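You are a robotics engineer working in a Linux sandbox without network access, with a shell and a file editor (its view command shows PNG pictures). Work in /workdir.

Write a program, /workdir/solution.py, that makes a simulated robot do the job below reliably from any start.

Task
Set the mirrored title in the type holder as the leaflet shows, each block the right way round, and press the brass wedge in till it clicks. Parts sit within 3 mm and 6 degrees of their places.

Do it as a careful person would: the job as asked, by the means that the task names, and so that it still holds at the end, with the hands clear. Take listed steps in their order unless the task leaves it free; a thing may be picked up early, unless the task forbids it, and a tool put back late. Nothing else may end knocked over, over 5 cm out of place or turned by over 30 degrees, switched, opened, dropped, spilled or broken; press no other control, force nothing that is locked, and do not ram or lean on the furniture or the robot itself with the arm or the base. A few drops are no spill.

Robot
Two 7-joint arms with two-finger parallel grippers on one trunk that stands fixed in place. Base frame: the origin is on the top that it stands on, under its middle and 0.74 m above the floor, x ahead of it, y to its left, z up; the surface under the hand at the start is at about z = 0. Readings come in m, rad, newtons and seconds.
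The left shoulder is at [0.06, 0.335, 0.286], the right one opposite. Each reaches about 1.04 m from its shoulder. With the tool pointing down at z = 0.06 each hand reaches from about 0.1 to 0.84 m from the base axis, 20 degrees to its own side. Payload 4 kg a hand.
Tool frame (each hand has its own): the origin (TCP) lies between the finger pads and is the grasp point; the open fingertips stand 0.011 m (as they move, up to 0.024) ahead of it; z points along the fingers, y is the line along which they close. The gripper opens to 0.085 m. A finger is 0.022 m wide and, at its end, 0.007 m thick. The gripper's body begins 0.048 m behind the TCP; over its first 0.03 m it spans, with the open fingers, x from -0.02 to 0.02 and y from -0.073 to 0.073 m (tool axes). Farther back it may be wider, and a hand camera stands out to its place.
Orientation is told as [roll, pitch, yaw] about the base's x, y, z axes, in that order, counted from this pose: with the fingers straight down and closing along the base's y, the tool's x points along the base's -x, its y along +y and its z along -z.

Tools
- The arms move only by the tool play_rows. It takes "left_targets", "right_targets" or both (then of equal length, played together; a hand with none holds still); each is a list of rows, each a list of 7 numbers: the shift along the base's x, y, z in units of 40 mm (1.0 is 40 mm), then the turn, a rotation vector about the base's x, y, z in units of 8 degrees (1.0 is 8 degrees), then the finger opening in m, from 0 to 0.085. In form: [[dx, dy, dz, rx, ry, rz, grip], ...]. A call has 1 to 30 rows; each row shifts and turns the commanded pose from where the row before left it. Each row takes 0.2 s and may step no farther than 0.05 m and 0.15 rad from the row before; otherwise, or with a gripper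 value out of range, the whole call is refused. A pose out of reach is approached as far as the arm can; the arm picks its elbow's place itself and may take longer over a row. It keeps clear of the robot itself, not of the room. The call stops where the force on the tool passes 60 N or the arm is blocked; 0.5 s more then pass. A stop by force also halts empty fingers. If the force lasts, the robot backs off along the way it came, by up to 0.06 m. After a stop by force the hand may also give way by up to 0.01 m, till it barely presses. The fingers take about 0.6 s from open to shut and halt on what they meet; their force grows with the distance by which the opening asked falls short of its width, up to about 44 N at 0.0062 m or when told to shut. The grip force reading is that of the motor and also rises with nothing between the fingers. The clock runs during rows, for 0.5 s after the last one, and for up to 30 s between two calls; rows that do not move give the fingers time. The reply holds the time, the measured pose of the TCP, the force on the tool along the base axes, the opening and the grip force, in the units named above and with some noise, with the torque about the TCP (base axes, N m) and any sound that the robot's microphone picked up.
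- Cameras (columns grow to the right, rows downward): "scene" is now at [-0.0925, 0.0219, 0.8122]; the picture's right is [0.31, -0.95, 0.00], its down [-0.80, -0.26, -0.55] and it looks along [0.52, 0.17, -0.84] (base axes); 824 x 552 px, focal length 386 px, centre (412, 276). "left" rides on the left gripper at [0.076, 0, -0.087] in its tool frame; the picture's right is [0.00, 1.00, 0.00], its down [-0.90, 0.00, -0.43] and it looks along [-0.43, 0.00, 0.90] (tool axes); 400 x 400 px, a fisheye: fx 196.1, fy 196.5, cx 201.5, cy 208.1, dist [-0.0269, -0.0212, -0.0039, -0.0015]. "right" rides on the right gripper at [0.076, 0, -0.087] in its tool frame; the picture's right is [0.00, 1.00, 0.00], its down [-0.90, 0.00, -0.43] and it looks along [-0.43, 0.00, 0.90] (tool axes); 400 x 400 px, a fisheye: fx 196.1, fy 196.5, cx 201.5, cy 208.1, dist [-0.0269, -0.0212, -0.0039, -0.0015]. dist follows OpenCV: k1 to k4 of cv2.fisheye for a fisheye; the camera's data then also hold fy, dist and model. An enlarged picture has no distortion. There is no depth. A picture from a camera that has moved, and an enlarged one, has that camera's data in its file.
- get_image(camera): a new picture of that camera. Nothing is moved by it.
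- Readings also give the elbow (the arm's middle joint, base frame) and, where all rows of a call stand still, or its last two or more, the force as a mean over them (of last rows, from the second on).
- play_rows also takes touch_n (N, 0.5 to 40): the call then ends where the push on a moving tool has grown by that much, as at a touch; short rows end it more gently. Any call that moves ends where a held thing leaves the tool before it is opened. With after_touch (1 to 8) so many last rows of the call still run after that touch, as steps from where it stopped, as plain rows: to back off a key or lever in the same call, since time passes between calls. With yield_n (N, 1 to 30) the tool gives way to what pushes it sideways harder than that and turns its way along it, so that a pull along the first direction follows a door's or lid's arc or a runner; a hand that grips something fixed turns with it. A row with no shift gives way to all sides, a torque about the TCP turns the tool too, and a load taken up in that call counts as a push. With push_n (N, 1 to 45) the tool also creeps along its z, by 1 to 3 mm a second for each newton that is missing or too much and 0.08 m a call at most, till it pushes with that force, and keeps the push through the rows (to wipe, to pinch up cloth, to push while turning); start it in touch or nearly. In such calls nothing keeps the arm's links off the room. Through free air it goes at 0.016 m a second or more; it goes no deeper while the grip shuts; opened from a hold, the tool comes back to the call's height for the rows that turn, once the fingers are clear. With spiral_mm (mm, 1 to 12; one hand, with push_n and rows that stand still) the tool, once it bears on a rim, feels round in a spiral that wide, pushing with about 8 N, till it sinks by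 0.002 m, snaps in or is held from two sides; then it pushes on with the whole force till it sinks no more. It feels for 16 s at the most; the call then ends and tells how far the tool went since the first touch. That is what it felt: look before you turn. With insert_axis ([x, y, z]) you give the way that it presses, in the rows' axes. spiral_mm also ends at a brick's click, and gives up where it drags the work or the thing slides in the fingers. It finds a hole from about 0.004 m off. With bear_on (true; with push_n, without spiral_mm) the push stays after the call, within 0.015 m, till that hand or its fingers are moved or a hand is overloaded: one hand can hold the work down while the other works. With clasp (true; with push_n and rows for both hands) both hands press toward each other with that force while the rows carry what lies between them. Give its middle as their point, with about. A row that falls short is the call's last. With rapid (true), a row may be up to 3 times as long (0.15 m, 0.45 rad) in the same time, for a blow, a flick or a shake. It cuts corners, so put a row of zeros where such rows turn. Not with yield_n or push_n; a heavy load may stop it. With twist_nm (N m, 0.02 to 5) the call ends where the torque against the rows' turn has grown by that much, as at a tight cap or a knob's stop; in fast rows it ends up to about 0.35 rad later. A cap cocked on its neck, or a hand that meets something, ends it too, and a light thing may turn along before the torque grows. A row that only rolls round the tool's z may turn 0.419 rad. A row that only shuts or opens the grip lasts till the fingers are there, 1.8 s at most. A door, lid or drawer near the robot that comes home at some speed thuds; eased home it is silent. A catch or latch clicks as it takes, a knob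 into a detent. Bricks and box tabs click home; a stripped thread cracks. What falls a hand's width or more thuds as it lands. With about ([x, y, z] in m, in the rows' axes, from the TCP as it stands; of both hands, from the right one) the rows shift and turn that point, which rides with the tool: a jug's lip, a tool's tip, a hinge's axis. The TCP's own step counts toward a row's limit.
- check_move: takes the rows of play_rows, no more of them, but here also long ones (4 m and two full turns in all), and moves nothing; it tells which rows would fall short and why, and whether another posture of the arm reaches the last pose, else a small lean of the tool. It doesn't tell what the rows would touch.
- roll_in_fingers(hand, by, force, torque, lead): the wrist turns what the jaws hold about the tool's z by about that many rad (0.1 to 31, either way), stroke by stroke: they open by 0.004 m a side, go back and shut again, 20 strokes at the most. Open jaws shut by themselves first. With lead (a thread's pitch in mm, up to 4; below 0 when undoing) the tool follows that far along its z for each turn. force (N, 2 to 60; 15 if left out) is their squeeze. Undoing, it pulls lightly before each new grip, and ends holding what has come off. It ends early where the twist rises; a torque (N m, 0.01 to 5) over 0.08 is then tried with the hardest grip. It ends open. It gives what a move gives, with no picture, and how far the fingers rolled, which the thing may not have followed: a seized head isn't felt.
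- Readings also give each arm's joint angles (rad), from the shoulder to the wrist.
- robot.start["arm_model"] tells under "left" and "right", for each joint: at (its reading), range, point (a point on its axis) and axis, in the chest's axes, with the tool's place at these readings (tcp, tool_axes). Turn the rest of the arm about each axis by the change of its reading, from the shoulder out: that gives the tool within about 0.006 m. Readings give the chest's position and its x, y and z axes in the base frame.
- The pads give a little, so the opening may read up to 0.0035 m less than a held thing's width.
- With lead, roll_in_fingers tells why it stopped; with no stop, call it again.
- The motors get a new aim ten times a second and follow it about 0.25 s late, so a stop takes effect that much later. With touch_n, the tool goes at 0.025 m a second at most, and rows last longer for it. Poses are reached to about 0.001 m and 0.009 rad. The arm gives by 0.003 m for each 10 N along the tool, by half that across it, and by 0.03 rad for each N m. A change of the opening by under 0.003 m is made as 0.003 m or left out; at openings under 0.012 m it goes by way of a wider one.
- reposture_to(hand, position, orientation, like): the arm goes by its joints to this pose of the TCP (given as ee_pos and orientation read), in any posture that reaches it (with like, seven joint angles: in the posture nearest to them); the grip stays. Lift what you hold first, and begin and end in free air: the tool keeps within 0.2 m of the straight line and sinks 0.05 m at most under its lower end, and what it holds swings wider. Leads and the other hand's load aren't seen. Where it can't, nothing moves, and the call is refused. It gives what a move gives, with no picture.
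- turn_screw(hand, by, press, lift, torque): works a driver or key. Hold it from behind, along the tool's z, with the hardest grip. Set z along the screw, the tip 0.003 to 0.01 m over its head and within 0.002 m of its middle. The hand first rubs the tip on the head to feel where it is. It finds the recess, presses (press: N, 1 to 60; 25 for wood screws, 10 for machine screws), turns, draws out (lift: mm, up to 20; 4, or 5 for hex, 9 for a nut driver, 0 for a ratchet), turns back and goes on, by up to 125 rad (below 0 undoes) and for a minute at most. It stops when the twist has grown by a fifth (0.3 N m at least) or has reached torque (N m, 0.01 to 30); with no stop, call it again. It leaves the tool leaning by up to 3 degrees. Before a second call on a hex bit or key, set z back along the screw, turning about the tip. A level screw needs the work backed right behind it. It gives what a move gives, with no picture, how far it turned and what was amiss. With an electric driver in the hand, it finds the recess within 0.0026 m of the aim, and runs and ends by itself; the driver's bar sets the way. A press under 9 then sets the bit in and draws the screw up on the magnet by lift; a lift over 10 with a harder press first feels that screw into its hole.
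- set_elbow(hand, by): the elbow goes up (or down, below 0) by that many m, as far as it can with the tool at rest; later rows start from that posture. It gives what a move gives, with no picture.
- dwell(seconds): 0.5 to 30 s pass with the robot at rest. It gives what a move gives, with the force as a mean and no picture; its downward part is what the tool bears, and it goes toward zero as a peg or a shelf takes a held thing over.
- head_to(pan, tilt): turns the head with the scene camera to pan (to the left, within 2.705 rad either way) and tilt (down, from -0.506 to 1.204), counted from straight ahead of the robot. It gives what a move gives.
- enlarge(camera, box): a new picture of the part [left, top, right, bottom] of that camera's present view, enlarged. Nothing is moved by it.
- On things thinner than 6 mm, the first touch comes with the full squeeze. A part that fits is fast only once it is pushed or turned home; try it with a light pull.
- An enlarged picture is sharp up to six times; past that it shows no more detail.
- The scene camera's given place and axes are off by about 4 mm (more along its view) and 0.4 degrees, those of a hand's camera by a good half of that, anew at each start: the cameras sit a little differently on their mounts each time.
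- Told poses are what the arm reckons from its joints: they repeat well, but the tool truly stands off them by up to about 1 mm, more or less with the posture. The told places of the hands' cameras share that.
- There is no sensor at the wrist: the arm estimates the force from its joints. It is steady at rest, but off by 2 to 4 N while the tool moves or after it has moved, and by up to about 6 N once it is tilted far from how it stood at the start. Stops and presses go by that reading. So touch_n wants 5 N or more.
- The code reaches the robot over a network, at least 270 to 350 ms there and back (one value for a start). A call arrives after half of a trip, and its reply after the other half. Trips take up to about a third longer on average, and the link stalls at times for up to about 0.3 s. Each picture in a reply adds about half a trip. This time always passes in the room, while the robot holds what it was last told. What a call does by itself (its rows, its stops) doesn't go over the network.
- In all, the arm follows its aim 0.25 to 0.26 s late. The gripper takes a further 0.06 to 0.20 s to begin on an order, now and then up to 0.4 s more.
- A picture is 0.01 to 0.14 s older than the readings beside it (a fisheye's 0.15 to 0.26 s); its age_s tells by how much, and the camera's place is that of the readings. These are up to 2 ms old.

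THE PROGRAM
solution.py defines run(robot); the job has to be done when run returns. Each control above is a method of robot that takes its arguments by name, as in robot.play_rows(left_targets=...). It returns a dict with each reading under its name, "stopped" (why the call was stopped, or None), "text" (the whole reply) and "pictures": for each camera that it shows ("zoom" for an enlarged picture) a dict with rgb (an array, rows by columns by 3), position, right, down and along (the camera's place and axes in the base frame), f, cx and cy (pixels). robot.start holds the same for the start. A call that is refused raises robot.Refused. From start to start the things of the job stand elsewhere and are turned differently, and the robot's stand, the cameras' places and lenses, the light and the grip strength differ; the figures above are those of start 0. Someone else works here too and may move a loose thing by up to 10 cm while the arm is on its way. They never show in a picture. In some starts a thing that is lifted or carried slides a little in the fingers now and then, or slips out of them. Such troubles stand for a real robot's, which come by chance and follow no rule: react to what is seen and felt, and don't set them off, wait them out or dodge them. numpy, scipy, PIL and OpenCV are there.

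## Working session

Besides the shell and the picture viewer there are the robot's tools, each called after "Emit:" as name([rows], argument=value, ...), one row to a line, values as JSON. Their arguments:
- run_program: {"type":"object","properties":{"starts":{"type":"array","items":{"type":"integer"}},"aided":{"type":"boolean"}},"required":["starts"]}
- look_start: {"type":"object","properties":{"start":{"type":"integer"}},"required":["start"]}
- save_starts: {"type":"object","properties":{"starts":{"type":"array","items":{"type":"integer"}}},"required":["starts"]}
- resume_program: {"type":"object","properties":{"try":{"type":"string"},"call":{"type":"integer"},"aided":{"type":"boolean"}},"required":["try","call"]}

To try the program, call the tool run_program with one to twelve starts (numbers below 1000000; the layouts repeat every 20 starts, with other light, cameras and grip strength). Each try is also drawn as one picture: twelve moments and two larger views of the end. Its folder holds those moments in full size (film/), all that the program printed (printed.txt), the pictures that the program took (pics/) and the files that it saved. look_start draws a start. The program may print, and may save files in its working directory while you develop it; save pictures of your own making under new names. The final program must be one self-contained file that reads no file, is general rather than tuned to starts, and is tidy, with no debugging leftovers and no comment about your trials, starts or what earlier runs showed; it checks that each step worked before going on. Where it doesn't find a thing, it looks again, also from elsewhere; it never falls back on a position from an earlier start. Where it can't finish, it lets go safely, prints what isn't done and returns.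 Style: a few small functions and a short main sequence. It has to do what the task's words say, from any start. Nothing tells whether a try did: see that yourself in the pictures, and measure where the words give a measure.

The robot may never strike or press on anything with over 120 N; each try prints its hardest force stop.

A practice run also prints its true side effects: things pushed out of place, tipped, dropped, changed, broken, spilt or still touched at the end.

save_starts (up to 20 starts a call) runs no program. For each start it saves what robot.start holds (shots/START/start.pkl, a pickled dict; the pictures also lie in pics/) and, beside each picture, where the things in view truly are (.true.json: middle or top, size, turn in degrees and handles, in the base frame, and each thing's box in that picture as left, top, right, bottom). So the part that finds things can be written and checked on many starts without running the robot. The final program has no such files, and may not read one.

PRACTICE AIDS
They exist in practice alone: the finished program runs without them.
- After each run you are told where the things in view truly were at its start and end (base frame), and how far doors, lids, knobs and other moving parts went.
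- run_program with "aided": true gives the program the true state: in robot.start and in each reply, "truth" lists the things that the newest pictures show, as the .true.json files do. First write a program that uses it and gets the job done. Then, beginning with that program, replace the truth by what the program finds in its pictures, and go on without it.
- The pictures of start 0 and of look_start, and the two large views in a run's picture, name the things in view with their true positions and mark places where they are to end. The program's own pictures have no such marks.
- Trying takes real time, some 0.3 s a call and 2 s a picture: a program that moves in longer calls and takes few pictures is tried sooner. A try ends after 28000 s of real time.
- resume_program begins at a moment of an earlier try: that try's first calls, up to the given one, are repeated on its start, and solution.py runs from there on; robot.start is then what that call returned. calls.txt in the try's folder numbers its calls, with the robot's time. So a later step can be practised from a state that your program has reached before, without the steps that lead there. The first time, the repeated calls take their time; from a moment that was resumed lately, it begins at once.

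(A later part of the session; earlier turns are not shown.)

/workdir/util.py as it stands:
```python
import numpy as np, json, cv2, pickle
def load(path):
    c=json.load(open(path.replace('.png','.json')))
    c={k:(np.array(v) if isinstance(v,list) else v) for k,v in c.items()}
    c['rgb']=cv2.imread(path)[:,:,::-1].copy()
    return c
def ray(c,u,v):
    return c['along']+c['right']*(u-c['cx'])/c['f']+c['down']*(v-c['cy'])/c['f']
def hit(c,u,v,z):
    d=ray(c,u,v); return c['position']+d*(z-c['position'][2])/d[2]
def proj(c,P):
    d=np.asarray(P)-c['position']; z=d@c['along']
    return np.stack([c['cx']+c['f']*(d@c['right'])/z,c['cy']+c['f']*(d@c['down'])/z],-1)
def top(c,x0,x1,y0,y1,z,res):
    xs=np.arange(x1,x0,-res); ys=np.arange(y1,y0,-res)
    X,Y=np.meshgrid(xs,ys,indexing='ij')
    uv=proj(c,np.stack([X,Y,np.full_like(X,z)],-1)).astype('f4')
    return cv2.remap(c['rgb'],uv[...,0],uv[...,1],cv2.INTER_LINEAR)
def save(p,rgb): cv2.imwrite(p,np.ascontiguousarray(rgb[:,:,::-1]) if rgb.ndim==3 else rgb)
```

```bash
cd /workdir; mkdir -p src; cat > src/a_model.py <<'E'
"""Set the mirrored title in the type holder and lock it with the brass wedge.

Lengths are in mm and angles in degrees; poses are 4 x 4 matrices. A part's frame has its origin
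in the middle of its foot, x along its width and y toward the top of its letter. The holder's frame
lies on the bench under its middle, x along the rows toward the wedge, y toward the leaflet.
"""
from collections import namedtuple
from functools import lru_cache
from itertools import product

import cv2
import numpy as np
from numpy.linalg import inv, norm
from scipy.spatial.transform import Rotation

# ---------------------------------------------------------------- the things of the job

Part = namedtuple("Part", "name pose")


def arc(x, y, rx, ry, first, last):
    angles = np.radians(np.linspace(first, last, 30))
    return list(zip(x + rx * np.cos(angles), y + ry * np.sin(angles)))


# The middle lines of the raised, mirrored letters.
STROKES = {
    "Y": [[(-7.7, 10.9), (0, -1.1), (7.7, 10.9)], [(0, -1.1), (0, -10.9)]],
    "B": [[(7.2, .65), *arc(.3, 5.8, 6.05, 5.1, 270, 90), (7.2, 10.9), (7.2, -10.9),
           *arc(-.7, -5.1, 6.5, 5.8, 270, 90), (7.2, .65)]],
    "A": [[(-8.7, -10.9), (0, 10.9), (8.7, -10.9)], [(-6, -4.6), (6, -4.6)]],
    "heart": [[(0, -3.1), *arc(3.55, 2.85, 1.6, 1.6, -45, 150), (0, 0),
               *arc(-3.55, 2.85, 1.6, 1.6, 30, 225), (0, -3.1)]],
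    "L": [[(5.2, 10.9), (5.2, -10.9), (-5.2, -10.9)]],
    "R": [[(6.7, -.9), *arc(-.2, 5, 5.8, 5.9, 270, 90), (6.7, 10.9), (6.7, -10.9)], [(.6, -.9), (-6.7, -10.9)]],
    "I": [[(0, 10.9), (0, -10.9)]],
    "G": [[*arc(0, 0, 8.2, 10.9, 132, -172), (-1.4, -1.5)]],
}
WIDTHS = {"Y": 23, "B": 22, "A": 25, "heart": 17, "L": 18, "R": 21, "I": 12, "G": 24}
SIZE = {**{name: (width, 30, 23) for name, width in WIDTHS.items()},
        "wedge": (84, 12, 21), "holder": (160, 116, 18)}
EITHER_WAY = ("I", "wedge")        # these look the same after half a turn
BODY, STROKE = 20, 4.2             # height of a block under its letter, width of a stroke
FLOOR, RAIL = 8, 18                # heights of the holder's channels and rails
LEFT_WALL, WEDGE_AT = -52.7, 46.1  # along the holder's x
BOARD = 6                          # height of the board's felt
LEAFLET_AT = 175                   # the bench is free up to here along the holder's y

# The title as the leaflet shows it from above: the rows' y, and their blocks from left to right.
TITLE = ((27.45, ("Y", "B", "A", "B")), (-27.45, ("heart", "L", "R", "I", "G")))


class Trouble(Exception):
    """A step did not work out."""


# ---------------------------------------------------------------- geometry

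def pose(x=0., y=0., z=0., yaw=0., pitch=0., roll=0.):
    result = np.eye(4)
    result[:3, :3] = Rotation.from_euler("xyz", [roll, pitch, yaw], degrees=True).as_matrix()
    result[:3, 3] = x, y, z
    return result


def apply(frame, points):
    return np.asarray(points) @ frame[:3, :3].T + frame[:3, 3]


def yaw_of(frame):
    return np.degrees(np.arctan2(frame[1, 0], frame[0, 0]))


def turn_between(a, b):
    """The rotation vector, in base axes, that takes pose a to pose b."""
    return Rotation.from_matrix(b[:3, :3] @ a[:3, :3].T).as_rotvec(degrees=True)


def distance(a, b):
    return norm(a[:3, 3] - b[:3, 3])


def raised(frame, by):
    return pose(z=by) @ frame


def slots():
    """The blocks' places in the holder's frame, in the leaflet's order."""
    for y, row in TITLE:
        x = LEFT_WALL
        for name in row:
            yield Part(name, pose(x + WIDTHS[name] / 2, y, FLOOR))
            x += WIDTHS[name]

E
cat > src/b_see.py <<'E'

# ---------------------------------------------------------------- seeing

# Colour contrasts, as weights of log red, green and blue.
LIGHT, INK, WOOD, BRASS, FELT = np.float32([[1 / 3] * 3, [1, -2, 1], [1, 0, -1], [0, 1, -1], [-1, 1, 0]])


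def camera_pose(picture):
    result = np.eye(4)
    result[:3, :3] = np.transpose([picture["right"], picture["down"], picture["along"]])
    result[:3, 3] = 1000 * np.asarray(picture["position"])
    return result


class View:
    """A picture without distortion; fix corrects the told pose of its camera."""

    def __init__(self, picture, fix=np.eye(4)):
        self.pose = camera_pose(picture) @ fix
        self.focal, self.centre = picture["f"], np.array([picture["cx"], picture["cy"]])
        self.rgb = cv2.GaussianBlur(np.float32(picture["rgb"]), (0, 0), .7)

    def pixels(self, frame, points):
        seen = apply(inv(self.pose) @ frame, points)
        return self.centre + self.focal * seen[..., :2] / np.maximum(seen[..., 2:], 1)

    def shows(self, pixels):
        return ((pixels > 2) & (pixels < np.array(self.rgb.shape[1::-1]) - 3)).all(-1)

    def colours(self, pixels):
        return cv2.remap(self.rgb, np.float32(pixels), None, cv2.INTER_LINEAR, borderMode=cv2.BORDER_REPLICATE)

    def flat(self, plane, half, step=1):
        """The log colours on a square of a plane (rows along its y), and which of them are in the picture."""
        x, y = np.meshgrid(*[np.arange(-half, half + step / 2, step / 2)] * 2)
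        pixels = self.pixels(plane, np.dstack([x, y, 0 * x]))
        colours = cv2.GaussianBlur(self.colours(pixels), (3, 3), 0)[::2, ::2]
        return np.log(colours + 8), self.shows(pixels)[::2, ::2]


@lru_cache(None)
def letter_mask(name, grown=0.):
    """A letter's face on a square of 40 mm, 10 pixels to the mm."""
    canvas = np.ones((401, 401), np.uint8)
    cv2.polylines(canvas, [np.int32(np.round(200 + 10 * np.array(line))) for line in STROKES[name]], False, 0)
    return np.uint8(cv2.distanceTransform(canvas, cv2.DIST_L2, 0) <= 10 * (STROKE / 2 + grown))


@lru_cache(None)
def letter_outline(name):
    """Points round a letter and their outward normals."""
    contours = cv2.findContours(letter_mask(name), cv2.RETR_LIST, cv2.CHAIN_APPROX_NONE)[0]
    x, y = np.vstack([contour[::10, 0] for contour in contours]).T
    slope_y, slope_x = np.gradient(cv2.GaussianBlur(np.float32(letter_mask(name)), (0, 0), 3))
    normals = -np.c_[slope_x[y, x], slope_y[y, x]]
    return (np.c_[x, y] - 200) / 10, normals / norm(normals, axis=1, keepdims=True)


def rectangle(half_x, half_y, spacing, corner=1.5):
    """Points round a rectangle and their outward normals."""
    xs, ys = (np.linspace(corner - half, half - corner, int(2 * half / spacing)) for half in (half_x, half_y))
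    samples = [(x, side * half_y, 0, side) for side in (-1, 1) for x in xs]
    samples += [(side * half_x, y, side, 0) for side in (-1, 1) for y in ys]
    return np.hsplit(np.array(samples), 2)


def edge(points, normals, z, contrast):
    """Samples of a level edge: x, y, z, the normal, and a contrast that falls along the normal."""
    return np.c_[points, z + 0 * points[:, 0], normals, 0 * points[:, 0], np.tile(contrast, (len(points), 1))]


def facing(points, normals, eye):
    return ((eye[:2] - points) * normals).sum(1)


def silhouette(outline, low, high, contrast, eye):
    return edge(*outline, np.where(facing(*outline, eye) > 0, low, high), contrast)


def part_edges(name, eye):
    """The edges of a part that show from eye, a point in its frame."""
    width, length, height = SIZE[name]
    box = rectangle(width / 2, length / 2, 1.5)
    top = height if name == "wedge" else BODY
    creases = edge(*box, top, LIGHT)[facing(*box, eye) > .15 * eye[2]]
    if name == "wedge":
        return np.vstack([silhouette(box, 3 * abs(box[1][:, 1]), top, BRASS, eye), creases])
    return np.vstack([silhouette(letter_outline(name), BODY, height, INK, eye),
                      silhouette(box, 0, top, WOOD, eye), creases])


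def middle_rail_edges(first, last, eye):
    points = np.array([(x, y) for x in np.arange(first, last, 2) for y in (-10.5, 10.5)])
    normals = np.sign(points) * [0, 1]
    return edge(points, normals, RAIL, LIGHT)[facing(points, normals, eye) > -.4 * eye[2]]


def holder_edges(eye):
    """The outline of the holder's plate and the upper edges of its rails' bevels."""
    plate, (rim, outward) = rectangle(79.8, 57.8, 4, 6), rectangle(54.4, 44.45, 3, 4)
    overhang = facing(*plate, eye)
    return np.vstack([edge(*plate, 6.9, -LIGHT)[(overhang < 0) & (overhang * abs(plate[1][:, 1]) > -.35 * eye[2])],
                      edge(rim, -outward, RAIL, LIGHT)[facing(rim, -outward, eye) > -.4 * eye[2]],
                      middle_rail_edges(-50, 37, eye)])


def trace_edges(view, edges, frame, reach):
    """Look for each edge sample within reach of where frame puts it.

    Returns the samples in view, their normals in the picture, the pixels found, and which of them are real edges.
    """
    samples = edges(apply(inv(frame), view.pose[:3, 3]))
    samples = samples[view.shows(view.pixels(frame, samples[:, :3]))]
    if len(samples) < 4:
        raise Trouble("the thing is out of view")
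    points, outward, contrast = np.hsplit(samples, 3)
    at = view.pixels(frame, points)
    along = view.pixels(frame, points + .1 * np.cross(outward, [0, 0, 1])) - at
    along /= norm(along, axis=1, keepdims=True)
    across = along[:, ::-1] * [1, -1]
    across *= np.sign(((view.pixels(frame, points + .1 * outward) - at) * across).sum(1, keepdims=True))
    span = np.ceil(max(2, reach * view.focal / distance(frame, view.pose))) + 1
    steps = np.arange(-span, span + .1, .25)
    lines = at[:, None] + steps[:, None] * across[:, None]
    profile = np.mean([view.colours(lines + shift * along[:, None]) for shift in (-2, -1, 0, 1, 2)], axis=0)
    before, after = profile[:, :-8], profile[:, 8:]
    fall = (np.log((before + 8) / (after + 8)) * contrast[:, None]).sum(2)
    best = (np.maximum(fall, 0) * norm(before - after, axis=2)).argmax(1)
    real = (fall[np.arange(len(best)), best] > .07) & (best > 0) & (best < fall.shape[1] - 1)
    return points, across, at + steps[best + 4, None] * across, real


def support(view, edges, frame):
    """The share of the model's edges that the picture shows where frame puts them."""
    points, across, found, real = trace_edges(view, edges, frame, .8)
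    slack = max(1, .35 * view.focal / distance(frame, view.pose))
    return np.mean(real & (abs(((view.pixels(frame, points) - found) * across).sum(1)) < slack))


def fit(views, edges, frames, spread, reaches):
    """The parameters, about 0 within spread, for which frames(parameters) lays the edges on the views."""
    spread = np.array(spread, float)
    values = np.zeros(len(spread))
    for reach in reaches:
        traces = [trace_edges(view, edges, frame, reach) for view, frame in zip(views, frames(values))]

        def misses(trial):
            return np.concatenate([((view.pixels(frame, points) - found) * across).sum(1)[real] for view, frame,
                                   (points, across, found, real) in zip(views, frames(trial * spread), traces)])

        scaled = values / spread
        slopes = np.transpose([(misses(scaled + step) - misses(scaled)) / .01 for step in .01 * np.eye(len(spread))])
        for _ in range(8):
            miss = misses(scaled)
            typical = max(.4, 1.5 * np.median(abs(miss))) if len(miss) else 1
            weighted = slopes.T / (1 + (miss / typical) ** 2) / (3 * typical) ** 2
            scaled -= np.linalg.solve(weighted @ slopes + np.eye(len(spread)), weighted @ miss + scaled)
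        values = scaled * spread
    return values


def refine(view, part, spread):
    """A part fitted to a view, and its support. Spread: x, y, z, yaw, pitch and roll about its top."""
    def edges(eye):
        return part_edges(part.name, eye)

    def frames(values):
        return [part.pose @ pose(z=BODY) @ pose(*values) @ pose(z=-BODY)]

    fitted, = frames(fit([view], edges, frames, spread, (2.5, 1.5, 1, .6)))
    return Part(part.name, fitted), support(view, edges, fitted)


@lru_cache(None)
def letter_kernel(name, yaw):
    """Rewards ink on the letter and punishes it on the rest of the block's face; 1 pixel to the mm."""
    face = np.zeros((401, 401), np.float32)
    face[45:356, 195 - 5 * WIDTHS[name]:206 + 5 * WIDTHS[name]] = 1
    core, rest = letter_mask(name, -.7), face * (1 - letter_mask(name, 1.5))
    kernel = cv2.blur(np.float32(100 * (core / core.sum() - 1.5 * rest / rest.sum())), (10, 10))
    return cv2.warpAffine(kernel, cv2.getRotationMatrix2D((200, 200), -yaw, 1), (401, 401))[::10, ::10].copy()


def spot_letters(view, plane, half, names):
    """Rough poses of blocks whose feet stand near a square of a plane, the likeliest first."""
    colours, shown = view.flat(plane @ pose(z=BODY + 1.5), half)
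    ink = colours @ INK
    ink = np.float32(shown * np.clip((ink - INK_LEVEL) / .2 + .5, 0, 1))
    guesses = []
    for name in names:
        yaws = range(0, 180 if name in EITHER_WAY else 360, 10)
        scores = np.array([cv2.filter2D(ink, -1, letter_kernel(name, yaw), borderType=cv2.BORDER_CONSTANT) for yaw in yaws])
        best = scores.max(0)
        for row, column in np.argwhere((best > .55) & (best == cv2.dilate(best, np.ones((11, 11))))):
            place = pose(column - half, row - half, 0, yaws[scores[:, row, column].argmax()])
            guesses.append((best[row, column], Part(name, plane @ place)))
    return [part for _, part in sorted(guesses, key=lambda guess: -guess[0])]


def spot_wedges(view, plane, half):
    """Rough poses of brass bars whose feet stand near a square of a plane."""
    colours, shown = view.flat(plane @ pose(z=12), half)
    brass = np.uint8(shown & (colours @ BRASS > BRASS_LEVEL) & (colours @ FELT < 0))
    brass = cv2.morphologyEx(brass, cv2.MORPH_OPEN, np.ones((5, 5)))
    for contour in cv2.findContours(brass, cv2.RETR_EXTERNAL, cv2.CHAIN_APPROX_SIMPLE)[0]:
        (x, y), (length, width), yaw = cv2.minAreaRect(contour)
        if length < width:
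            length, width, yaw = width, length, yaw + 90
        if 70 < length < 115 and width < 40:
            yield Part("wedge", plane @ pose(x - half, y - half, 0, yaw))


INK_LEVEL, BRASS_LEVEL = .25, .9
E
cat > t_col.py <<'E'
import sys; exec(open('src/a_model.py').read()+open('src/b_see.py').read())
from util import load,save
import json
for i in range(0,40,1):
    out=[]
    for cam in ('scene',):
        c=load(f'shots/{i}/pics/000_{cam}.png'); v=View(c); t=json.load(open(f'shots/{i}/pics/000_scene.true.json'))['things']
        b=[x for x in t if x['name']=='type board'][0]; w=[x for x in t if x['name']=='locking wedge'][0]
        col,_=v.flat(pose(*(np.array(b['centre'])*1e3),b['yaw']),80,2)
        felt=np.median(col.reshape(-1,3),0)
        col2,_=v.flat(pose(*(np.array(b['centre'])*1e3),b['yaw'])@pose(100,-160),30,2); tab=np.median(col2.reshape(-1,3),0)
        col3,_=v.flat(pose(*(np.array(w['centre'])*1e3),w['yaw']),20,2)
        print(i,'felt',np.exp(felt).round()-8,np.round([felt@INK,felt@FELT,felt@BRASS],2),'table',np.exp(tab).round()-8,np.round([tab@INK,tab@FELT,tab@BRASS],2),'ink',np.percentile(col@INK,99).round(2),'brass',np.percentile(col3@BRASS,90).round(2))
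E
python t_col.py
```

```text
0 felt [82. 87. 78.] [-0.16  0.05  0.11] table [166. 151. 139.] [ 0.   -0.09  0.08] ink 0.12 brass 0.79
1 felt [112. 124. 119.] [-0.14  0.1   0.04] table [169. 159. 152.] [ 0.02 -0.06  0.04] ink 0.21 brass 0.73
2 felt [69. 76. 71.] [-0.16  0.09  0.06] table [141. 135. 130.] [ 0.   -0.04  0.04] ink 0.2 brass 0.82
3 felt [107. 113. 102.] [-0.14  0.05  0.1 ] table [184. 168. 156.] [ 0.02 -0.09  0.07] ink 0.14 brass 0.79
4 felt [86. 96. 92.] [-0.15  0.1   0.04] table [190. 185. 181.] [ 0.   -0.02  0.02] ink 0.12 brass 0.74
5 felt [82. 87. 80.] [-0.14  0.06  0.08] table [180. 169. 160.] [ 0.01 -0.06  0.05] ink 0.22 brass 0.73
6 felt [112. 123. 118.] [-0.12  0.08  0.04] table [176. 168. 163.] [ 0.02 -0.05  0.03] ink 0.16 brass 0.72
7 felt [91. 91. 83.] [-0.09  0.    0.09] table [168. 149. 140.] [ 0.06 -0.12  0.06] ink 0.13 brass 0.78
8 felt [86. 96. 92.] [-0.15  0.11  0.04] table [152. 148. 146.] [ 0.01 -0.02  0.02] ink 0.18 brass 0.71
9 felt [ 93. 104.  95.] [-0.18  0.1   0.08] table [188. 182. 174.] [-0.02 -0.03  0.04] ink 0.17 brass 0.81
10 felt [ 98. 108. 101.] [-0.15  0.09  0.06] table [179. 168. 159.] [ 0.01 -0.06  0.05] ink 0.21 brass 0.77
11 felt [87. 92. 88.] [-0.1   0.05  0.05] table [163. 149. 144.] [ 0.05 -0.09  0.03] ink 0.23 brass 0.77
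12 felt [125. 144. 140.] [-0.15  0.13  0.02] table [144. 140. 138.] [ 0.01 -0.03  0.02] ink 0.15 brass 0.71
13 felt [124. 135. 125.] [-0.16  0.08  0.08] table [222. 208. 196.] [ 0.01 -0.06  0.06] ink 0.21 brass 0.83
14 felt [100. 105. 100.] [-0.09  0.05  0.04] table [208. 191. 188.] [ 0.06 -0.08  0.02] ink 0.29 brass 0.73
15 felt [76. 78. 73.] [-0.08  0.03  0.06] table [164. 154. 148.] [ 0.02 -0.06  0.04] ink 0.16 brass 0.72
16 felt [121. 122. 111.] [-0.1   0.01  0.09] table [204. 178. 164.] [ 0.05 -0.13  0.08] ink 0.22 brass 0.78
17 felt [76. 87. 87.] [-0.11  0.12 -0.01] table [151. 148. 151.] [ 0.04 -0.02 -0.02] ink 0.22 brass 0.75
18 felt [106. 121. 115.] [-0.17  0.12  0.05] table [189. 183. 176.] [-0.01 -0.03  0.04] ink 0.17 brass 0.73
19 felt [ 93. 100.  98.] [-0.1   0.07  0.02] table [166. 154. 151.] [ 0.05 -0.07  0.02] ink 0.3 brass 0.72
20 felt [105. 115. 109.] [-0.14  0.08  0.05] table [193. 182. 174.] [ 0.02 -0.06  0.04] ink 0.26 brass 0.73
21 felt [ 98. 107. 108.] [-0.08  0.09 -0.01] table [171. 161. 163.] [ 0.07 -0.06 -0.01] ink 0.25 brass 0.68
22 felt [80. 86. 80.] [-0.13  0.06  0.07] table [174. 165. 160.] [ 0.02 -0.05  0.03] ink 0.15 brass 0.82
23 felt [94. 97. 91.] [-0.09  0.03  0.06] table [177. 156. 148.] [ 0.07 -0.12  0.05] ink 0.25 brass 0.81
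24 felt [82. 88. 80.] [-0.16  0.07  0.09] table [184. 170. 159.] [ 0.01 -0.07  0.07] ink 0.13 brass 0.8
25 felt [86. 97. 92.] [-0.16  0.11  0.05] table [155. 152. 148.] [-0.01 -0.02  0.03] ink 0.18 brass 0.7
26 felt [115. 120. 110.] [-0.12  0.04  0.08] table [176. 160. 149.] [ 0.03 -0.1   0.07] ink 0.14 brass 0.77
27 felt [ 91. 100.  97.] [-0.12  0.09  0.03] table [180. 173. 172.] [ 0.03 -0.04  0.01] ink 0.22 brass 0.78
28 felt [81. 91. 91.] [-0.11  0.1   0.  ] table [147. 139. 140.] [ 0.06 -0.05 -0.01] ink 0.3 brass 0.71
29 felt [ 94. 100.  88.] [-0.16  0.05  0.11] table [177. 163. 147.] [-0.01 -0.08  0.09] ink 0.17 brass 0.83
30 felt [83. 90. 82.] [-0.17  0.08  0.09] table [161. 152. 144.] [ 0.   -0.06  0.05] ink 0.1 brass 0.73
31 felt [105. 114. 109.] [-0.11  0.07  0.04] table [195. 186. 185.] [ 0.04 -0.05  0.01] ink 0.19 brass 0.69
32 felt [119. 129. 127.] [-0.1   0.08  0.02] table [122. 115. 112.] [ 0.03 -0.05  0.02] ink 0.27 brass 0.72
33 felt [109. 115. 103.] [-0.16  0.05  0.1 ] table [187. 171. 158.] [ 0.01 -0.09  0.07] ink 0.17 brass 0.85
34 felt [86. 88. 84.] [-0.06  0.02  0.04] table [131. 117. 114.] [ 0.08 -0.11  0.03] ink 0.17 brass 0.72
35 felt [100. 109. 100.] [-0.15  0.08  0.08] table [206. 195. 184.] [-0.01 -0.05  0.06] ink 0.24 brass 0.73
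36 felt [110. 117. 104.] [-0.16  0.05  0.1 ] table [199. 182. 167.] [ 0.   -0.09  0.08] ink 0.16 brass 0.77
37 felt [111. 114. 103.] [-0.12  0.02  0.1 ] table [239. 217. 204.] [ 0.03 -0.09  0.06] ink 0.15 brass 0.81
38 felt [ 97. 106. 105.] [-0.1   0.09  0.01] table [172. 163. 163.] [ 0.06 -0.06 -0.  ] ink 0.22 brass 0.74
39 felt [115. 122. 113.] [-0.13  0.06  0.08] table [194. 178. 167.] [ 0.02 -0.08  0.06] ink 0.13 brass 0.74
```

```bash
cd /workdir; ls; ls src runs; cat src/a_model.py
```

```text
base.py
glyph0.py
glyph1.py
meas.py
meas2.py
pics
runs
shots
solution.py
src
start0
t_col.py
util.py
v
runs:
002_start12
004_start0
005_start0
006_start12

src:
a_model.py
b_see.py
"""Set the mirrored title in the type holder and lock it with the brass wedge.

Lengths are in mm and angles in degrees; poses are 4 x 4 matrices. A part's frame has its origin
in the middle of its foot, x along its width and y toward the top of its letter. The holder's frame
lies on the bench under its middle, x along the rows toward the wedge, y toward the leaflet.
"""
from collections import namedtuple
from functools import lru_cache
from itertools import product

import cv2
import numpy as np
from numpy.linalg import inv, norm
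from scipy.spatial.transform import Rotation

# ---------------------------------------------------------------- the things of the job

Part = namedtuple("Part", "name pose")


def arc(x, y, rx, ry, first, last):
    angles = np.radians(np.linspace(first, last, 30))
    return list(zip(x + rx * np.cos(angles), y + ry * np.sin(angles)))


# The middle lines of the raised, mirrored letters.
STROKES = {
    "Y": [[(-7.7, 10.9), (0, -1.1), (7.7, 10.9)], [(0, -1.1), (0, -10.9)]],
    "B": [[(7.2, .65), *arc(.3, 5.8, 6.05, 5.1, 270, 90), (7.2, 10.9), (7.2, -10.9),
           *arc(-.7, -5.1, 6.5, 5.8, 270, 90), (7.2, .65)]],
    "A": [[(-8.7, -10.9), (0, 10.9), (8.7, -10.9)], [(-6, -4.6), (6, -4.6)]],
    "heart": [[(0, -3.1), *arc(3.55, 2.85, 1.6, 1.6, -45, 150), (0, 0),
               *arc(-3.55, 2.85, 1.6, 1.6, 30, 225), (0, -3.1)]],
    "L": [[(5.2, 10.9), (5.2, -10.9), (-5.2, -10.9)]],
    "R": [[(6.7, -.9), *arc(-.2, 5, 5.8, 5.9, 270, 90), (6.7, 10.9), (6.7, -10.9)], [(.6, -.9), (-6.7, -10.9)]],
    "I": [[(0, 10.9), (0, -10.9)]],
    "G": [[*arc(0, 0, 8.2, 10.9, 132, -172), (-1.4, -1.5)]],
}
WIDTHS = {"Y": 23, "B": 22, "A": 25, "heart": 17, "L": 18, "R": 21, "I": 12, "G": 24}
SIZE = {**{name: (width, 30, 23) for name, width in WIDTHS.items()},
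        "wedge": (84, 12, 21), "holder": (160, 116, 18)}
EITHER_WAY = ("I", "wedge")        # these look the same after half a turn
BODY, STROKE = 20, 4.2             # height of a block under its letter, width of a stroke
FLOOR, RAIL = 8, 18                # heights of the holder's channels and rails
LEFT_WALL, WEDGE_AT = -52.7, 46.1  # along the holder's x
BOARD = 6                          # height of the board's felt
LEAFLET_AT = 175                   # the bench is free up to here along the holder's y

# The title as the leaflet shows it from above: the rows' y, and their blocks from left to right.
TITLE = ((27.45, ("Y", "B", "A", "B")), (-27.45, ("heart", "L", "R", "I", "G")))


class Trouble(Exception):
    """A step did not work out."""


# ---------------------------------------------------------------- geometry

def pose(x=0., y=0., z=0., yaw=0., pitch=0., roll=0.):
    result = np.eye(4)
    result[:3, :3] = Rotation.from_euler("xyz", [roll, pitch, yaw], degrees=True).as_matrix()
    result[:3, 3] = x, y, z
    return result


def apply(frame, points):
    return np.asarray(points) @ frame[:3, :3].T + frame[:3, 3]


def yaw_of(frame):
    return np.degrees(np.arctan2(frame[1, 0], frame[0, 0]))


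def turn_between(a, b):
    """The rotation vector, in base axes, that takes pose a to pose b."""
    return Rotation.from_matrix(b[:3, :3] @ a[:3, :3].T).as_rotvec(degrees=True)


def distance(a, b):
    return norm(a[:3, 3] - b[:3, 3])


def raised(frame, by):
    return pose(z=by) @ frame


def slots():
    """The blocks' places in the holder's frame, in the leaflet's order."""
    for y, row in TITLE:
        x = LEFT_WALL
        for name in row:
            yield Part(name, pose(x + WIDTHS[name] / 2, y, FLOOR))
            x += WIDTHS[name]
```

```bash
cd /workdir; cat src/b_see.py; cat util.py; cat base.py
```

```text
# ---------------------------------------------------------------- seeing

# Colour contrasts, as weights of log red, green and blue.
LIGHT, INK, WOOD, BRASS, FELT = np.float32([[1 / 3] * 3, [1, -2, 1], [1, 0, -1], [0, 1, -1], [-1, 1, 0]])


def camera_pose(picture):
    result = np.eye(4)
    result[:3, :3] = np.transpose([picture["right"], picture["down"], picture["along"]])
    result[:3, 3] = 1000 * np.asarray(picture["position"])
    return result


class View:
    """A picture without distortion; fix corrects the told pose of its camera."""

    def __init__(self, picture, fix=np.eye(4)):
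        self.pose = camera_pose(picture) @ fix
        self.focal, self.centre = picture["f"], np.array([picture["cx"], picture["cy"]])
        self.rgb = cv2.GaussianBlur(np.float32(picture["rgb"]), (0, 0), .7)

    def pixels(self, frame, points):
        seen = apply(inv(self.pose) @ frame, points)
        return self.centre + self.focal * seen[..., :2] / np.maximum(seen[..., 2:], 1)

    def shows(self, pixels):
        return ((pixels > 2) & (pixels < np.array(self.rgb.shape[1::-1]) - 3)).all(-1)

    def colours(self, pixels):
        return cv2.remap(self.rgb, np.float32(pixels), None, cv2.INTER_LINEAR, borderMode=cv2.BORDER_REPLICATE)

    def flat(self, plane, half, step=1):
        """The log colours on a square of a plane (rows along its y), and which of them are in the picture."""
        x, y = np.meshgrid(*[np.arange(-half, half + step / 2, step / 2)] * 2)
        pixels = self.pixels(plane, np.dstack([x, y, 0 * x]))
        colours = cv2.GaussianBlur(self.colours(pixels), (3, 3), 0)[::2, ::2]
        return np.log(colours + 8), self.shows(pixels)[::2, ::2]


@lru_cache(None)
def letter_mask(name, grown=0.):
    """A letter's face on a square of 40 mm, 10 pixels to the mm."""
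    canvas = np.ones((401, 401), np.uint8)
    cv2.polylines(canvas, [np.int32(np.round(200 + 10 * np.array(line))) for line in STROKES[name]], False, 0)
    return np.uint8(cv2.distanceTransform(canvas, cv2.DIST_L2, 0) <= 10 * (STROKE / 2 + grown))


@lru_cache(None)
def letter_outline(name):
    """Points round a letter and their outward normals."""
    contours = cv2.findContours(letter_mask(name), cv2.RETR_LIST, cv2.CHAIN_APPROX_NONE)[0]
    x, y = np.vstack([contour[::10, 0] for contour in contours]).T
    slope_y, slope_x = np.gradient(cv2.GaussianBlur(np.float32(letter_mask(name)), (0, 0), 3))
    normals = -np.c_[slope_x[y, x], slope_y[y, x]]
    return (np.c_[x, y] - 200) / 10, normals / norm(normals, axis=1, keepdims=True)


def rectangle(half_x, half_y, spacing, corner=1.5):
    """Points round a rectangle and their outward normals."""
    xs, ys = (np.linspace(corner - half, half - corner, int(2 * half / spacing)) for half in (half_x, half_y))
    samples = [(x, side * half_y, 0, side) for side in (-1, 1) for x in xs]
    samples += [(side * half_x, y, side, 0) for side in (-1, 1) for y in ys]
    return np.hsplit(np.array(samples), 2)


def edge(points, normals, z, contrast):
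    """Samples of a level edge: x, y, z, the normal, and a contrast that falls along the normal."""
    return np.c_[points, z + 0 * points[:, 0], normals, 0 * points[:, 0], np.tile(contrast, (len(points), 1))]


def facing(points, normals, eye):
    return ((eye[:2] - points) * normals).sum(1)


def silhouette(outline, low, high, contrast, eye):
    return edge(*outline, np.where(facing(*outline, eye) > 0, low, high), contrast)


def part_edges(name, eye):
    """The edges of a part that show from eye, a point in its frame."""
    width, length, height = SIZE[name]
    box = rectangle(width / 2, length / 2, 1.5)
    top = height if name == "wedge" else BODY
    creases = edge(*box, top, LIGHT)[facing(*box, eye) > .15 * eye[2]]
    if name == "wedge":
        return np.vstack([silhouette(box, 3 * abs(box[1][:, 1]), top, BRASS, eye), creases])
    return np.vstack([silhouette(letter_outline(name), BODY, height, INK, eye),
                      silhouette(box, 0, top, WOOD, eye), creases])


def middle_rail_edges(first, last, eye):
    points = np.array([(x, y) for x in np.arange(first, last, 2) for y in (-10.5, 10.5)])
    normals = np.sign(points) * [0, 1]
    return edge(points, normals, RAIL, LIGHT)[facing(points, normals, eye) > -.4 * eye[2]]


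def holder_edges(eye):
    """The outline of the holder's plate and the upper edges of its rails' bevels."""
    plate, (rim, outward) = rectangle(79.8, 57.8, 4, 6), rectangle(54.4, 44.45, 3, 4)
    overhang = facing(*plate, eye)
    return np.vstack([edge(*plate, 6.9, -LIGHT)[(overhang < 0) & (overhang * abs(plate[1][:, 1]) > -.35 * eye[2])],
                      edge(rim, -outward, RAIL, LIGHT)[facing(rim, -outward, eye) > -.4 * eye[2]],
                      middle_rail_edges(-50, 37, eye)])


def trace_edges(view, edges, frame, reach):
    """Look for each edge sample within reach of where frame puts it.

    Returns the samples in view, their normals in the picture, the pixels found, and which of them are real edges.
    """
    samples = edges(apply(inv(frame), view.pose[:3, 3]))
    samples = samples[view.shows(view.pixels(frame, samples[:, :3]))]
    if len(samples) < 4:
        raise Trouble("the thing is out of view")
    points, outward, contrast = np.hsplit(samples, 3)
    at = view.pixels(frame, points)
    along = view.pixels(frame, points + .1 * np.cross(outward, [0, 0, 1])) - at
    along /= norm(along, axis=1, keepdims=True)
    across = along[:, ::-1] * [1, -1]
    across *= np.sign(((view.pixels(frame, points + .1 * outward) - at) * across).sum(1, keepdims=True))
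    span = np.ceil(max(2, reach * view.focal / distance(frame, view.pose))) + 1
    steps = np.arange(-span, span + .1, .25)
    lines = at[:, None] + steps[:, None] * across[:, None]
    profile = np.mean([view.colours(lines + shift * along[:, None]) for shift in (-2, -1, 0, 1, 2)], axis=0)
    before, after = profile[:, :-8], profile[:, 8:]
    fall = (np.log((before + 8) / (after + 8)) * contrast[:, None]).sum(2)
    best = (np.maximum(fall, 0) * norm(before - after, axis=2)).argmax(1)
    real = (fall[np.arange(len(best)), best] > .07) & (best > 0) & (best < fall.shape[1] - 1)
    return points, across, at + steps[best + 4, None] * across, real


def support(view, edges, frame):
    """The share of the model's edges that the picture shows where frame puts them."""
    points, across, found, real = trace_edges(view, edges, frame, .8)
    slack = max(1, .35 * view.focal / distance(frame, view.pose))
    return np.mean(real & (abs(((view.pixels(frame, points) - found) * across).sum(1)) < slack))


def fit(views, edges, frames, spread, reaches):
    """The parameters, about 0 within spread, for which frames(parameters) lays the edges on the views."""
    spread = np.array(spread, float)
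    values = np.zeros(len(spread))
    for reach in reaches:
        traces = [trace_edges(view, edges, frame, reach) for view, frame in zip(views, frames(values))]

        def misses(trial):
            return np.concatenate([((view.pixels(frame, points) - found) * across).sum(1)[real] for view, frame,
                                   (points, across, found, real) in zip(views, frames(trial * spread), traces)])

        scaled = values / spread
        slopes = np.transpose([(misses(scaled + step) - misses(scaled)) / .01 for step in .01 * np.eye(len(spread))])
        for _ in range(8):
            miss = misses(scaled)
            typical = max(.4, 1.5 * np.median(abs(miss))) if len(miss) else 1
            weighted = slopes.T / (1 + (miss / typical) ** 2) / (3 * typical) ** 2
            scaled -= np.linalg.solve(weighted @ slopes + np.eye(len(spread)), weighted @ miss + scaled)
        values = scaled * spread
    return values


def refine(view, part, spread):
    """A part fitted to a view, and its support. Spread: x, y, z, yaw, pitch and roll about its top."""
    def edges(eye):
        return part_edges(part.name, eye)

    def frames(values):
        return [part.pose @ pose(z=BODY) @ pose(*values) @ pose(z=-BODY)]

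    fitted, = frames(fit([view], edges, frames, spread, (2.5, 1.5, 1, .6)))
    return Part(part.name, fitted), support(view, edges, fitted)


@lru_cache(None)
def letter_kernel(name, yaw):
    """Rewards ink on the letter and punishes it on the rest of the block's face; 1 pixel to the mm."""
    face = np.zeros((401, 401), np.float32)
    face[45:356, 195 - 5 * WIDTHS[name]:206 + 5 * WIDTHS[name]] = 1
    core, rest = letter_mask(name, -.7), face * (1 - letter_mask(name, 1.5))
    kernel = cv2.blur(np.float32(100 * (core / core.sum() - 1.5 * rest / rest.sum())), (10, 10))
    return cv2.warpAffine(kernel, cv2.getRotationMatrix2D((200, 200), -yaw, 1), (401, 401))[::10, ::10].copy()


def spot_letters(view, plane, half, names):
    """Rough poses of blocks whose feet stand near a square of a plane, the likeliest first."""
    colours, shown = view.flat(plane @ pose(z=BODY + 1.5), half)
    ink = colours @ INK
    ink = np.float32(shown * np.clip((ink - INK_LEVEL) / .2 + .5, 0, 1))
    guesses = []
    for name in names:
        yaws = range(0, 180 if name in EITHER_WAY else 360, 10)
        scores = np.array([cv2.filter2D(ink, -1, letter_kernel(name, yaw), borderType=cv2.BORDER_CONSTANT) for yaw in yaws])
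        best = scores.max(0)
        for row, column in np.argwhere((best > .55) & (best == cv2.dilate(best, np.ones((11, 11))))):
            place = pose(column - half, row - half, 0, yaws[scores[:, row, column].argmax()])
            guesses.append((best[row, column], Part(name, plane @ place)))
    return [part for _, part in sorted(guesses, key=lambda guess: -guess[0])]


def spot_wedges(view, plane, half):
    """Rough poses of brass bars whose feet stand near a square of a plane."""
    colours, shown = view.flat(plane @ pose(z=12), half)
    brass = np.uint8(shown & (colours @ BRASS > BRASS_LEVEL) & (colours @ FELT < 0))
    brass = cv2.morphologyEx(brass, cv2.MORPH_OPEN, np.ones((5, 5)))
    for contour in cv2.findContours(brass, cv2.RETR_EXTERNAL, cv2.CHAIN_APPROX_SIMPLE)[0]:
        (x, y), (length, width), yaw = cv2.minAreaRect(contour)
        if length < width:
            length, width, yaw = width, length, yaw + 90
        if 70 < length < 115 and width < 40:
            yield Part("wedge", plane @ pose(x - half, y - half, 0, yaw))


INK_LEVEL, BRASS_LEVEL = .25, .9
import numpy as np, json, cv2, pickle
def load(path):
    c=json.load(open(path.replace('.png','.json')))
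    c={k:(np.array(v) if isinstance(v,list) else v) for k,v in c.items()}
    c['rgb']=cv2.imread(path)[:,:,::-1].copy()
    return c
def ray(c,u,v):
    return c['along']+c['right']*(u-c['cx'])/c['f']+c['down']*(v-c['cy'])/c['f']
def hit(c,u,v,z):
    d=ray(c,u,v); return c['position']+d*(z-c['position'][2])/d[2]
def proj(c,P):
    d=np.asarray(P)-c['position']; z=d@c['along']
    return np.stack([c['cx']+c['f']*(d@c['right'])/z,c['cy']+c['f']*(d@c['down'])/z],-1)
def top(c,x0,x1,y0,y1,z,res):
    xs=np.arange(x1,x0,-res); ys=np.arange(y1,y0,-res)
    X,Y=np.meshgrid(xs,ys,indexing='ij')
    uv=proj(c,np.stack([X,Y,np.full_like(X,z)],-1)).astype('f4')
    return cv2.remap(c['rgb'],uv[...,0],uv[...,1],cv2.INTER_LINEAR)
def save(p,rgb): cv2.imwrite(p,np.ascontiguousarray(rgb[:,:,::-1]) if rgb.ndim==3 else rgb)
import numpy as np, cv2, pickle, time
from scipy.spatial.transform import Rotation as Rot
R0=np.diag([-1.,1,-1])
def axes(yaw,lean=0): return Rot.from_euler('xyz',[0,lean,yaw]).as_matrix()@R0
def wrap(a): return (a+np.pi)%(2*np.pi)-np.pi
class Arm:
    def __init__(s,robot,side,st):
        s.robot,s.side,s.st=robot,side,st; s.grip=0.085
        s.sh=np.array([.06,.33 if side=='left' else -.33])
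    def get(s,k): return np.array(s.st[s.side+'_'+k])
    @property
    def p(s): return s.get('ee_pos')
    @property
    def R(s): return Rot.from_euler('xyz',s.get('orientation')).as_matrix()@R0
    def play(s,rows,**kw):
        for i in range(0,len(rows),30):
            t=time.time()
            r=s.robot.play_rows(**{s.side+'_targets':[list(map(float,x)) for x in rows[i:i+30]]},**kw)
            s.st.update(r)
            print(s.side,'t',r['time_s'],'p',s.p,'o',s.get('orientation'),'q',s.get('joint angles'),'F',s.get('wrist_force'),'op',s.get('opening'),s.get('grip_force'),r['stopped'],list(r['pictures']),round(time.time()-t,1))
            if r['stopped']: break
        return r
    def go(s,p,yaw,lean=0,grip=None,step=.03,hold=0,**kw):
        if grip is not None: s.grip=grip
        p=np.array(p,float); p0=s.p; Rc=s.R
        _,l0,y0=s.get('orientation')
        az=lambda q:np.arctan2(q[1]-s.sh[1],q[0]-s.sh[0])
        a0,a1=az(p0),az(p)
        r0=(y0-a0)%(2*np.pi); r1=(yaw-a1)%(2*np.pi)
        dy=r1-r0+a1-a0
        n=int(max(1,np.ceil(np.linalg.norm(p-p0)/step),np.ceil((abs(dy)+abs(lean-l0))/.13)))
        rows=[];pc=p0
        for k in range(1,n+1):
            t=k/n; pn=p0+(p-p0)*t; Rn=axes(y0+dy*t,l0+(lean-l0)*t)
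            rows.append([*((pn-pc)/.04),*(Rot.from_matrix(Rn@Rc.T).as_rotvec()/np.radians(8)),s.grip]); pc,Rc=pn,Rn
        rows+=[[0]*6+[s.grip]]*hold
        r=s.play(rows,**kw)
        print('   err',np.round((s.p-p)*1000,1),np.round(np.degrees(Rot.from_matrix(s.R@Rc.T).as_rotvec()),2))
        return r
    def zoom(s,P,half,tag=''):
        p,R=s.p,s.R
        d=R.T@(np.array(P)-p)-[.076,0,-.087]
        x,y,z=d@[0,1,0],d@[-.9033,0,-.429],d@[-.429,0,.9033]
        th=np.arctan2(np.hypot(x,y),z); k=196*th*(1-.027*th**2)/max(1e-9,np.hypot(x,y))
        u,v=201.5+k*x,208.1+k*y; h=196*half/np.linalg.norm(d)
        r=s.robot.enlarge(camera=s.side,box=[int(max(0,u-h)),int(max(0,v-h)),int(min(400,u+h)),int(min(400,v+h))])
        z=r['pictures']['zoom']; z=dict(z,tp=p,tR=R,tag=tag,truth=r.get('truth'),side=s.side)
        LOG.append(z); pickle.dump(LOG,open('log.pkl','wb'))
        return z
LOG=[]
```

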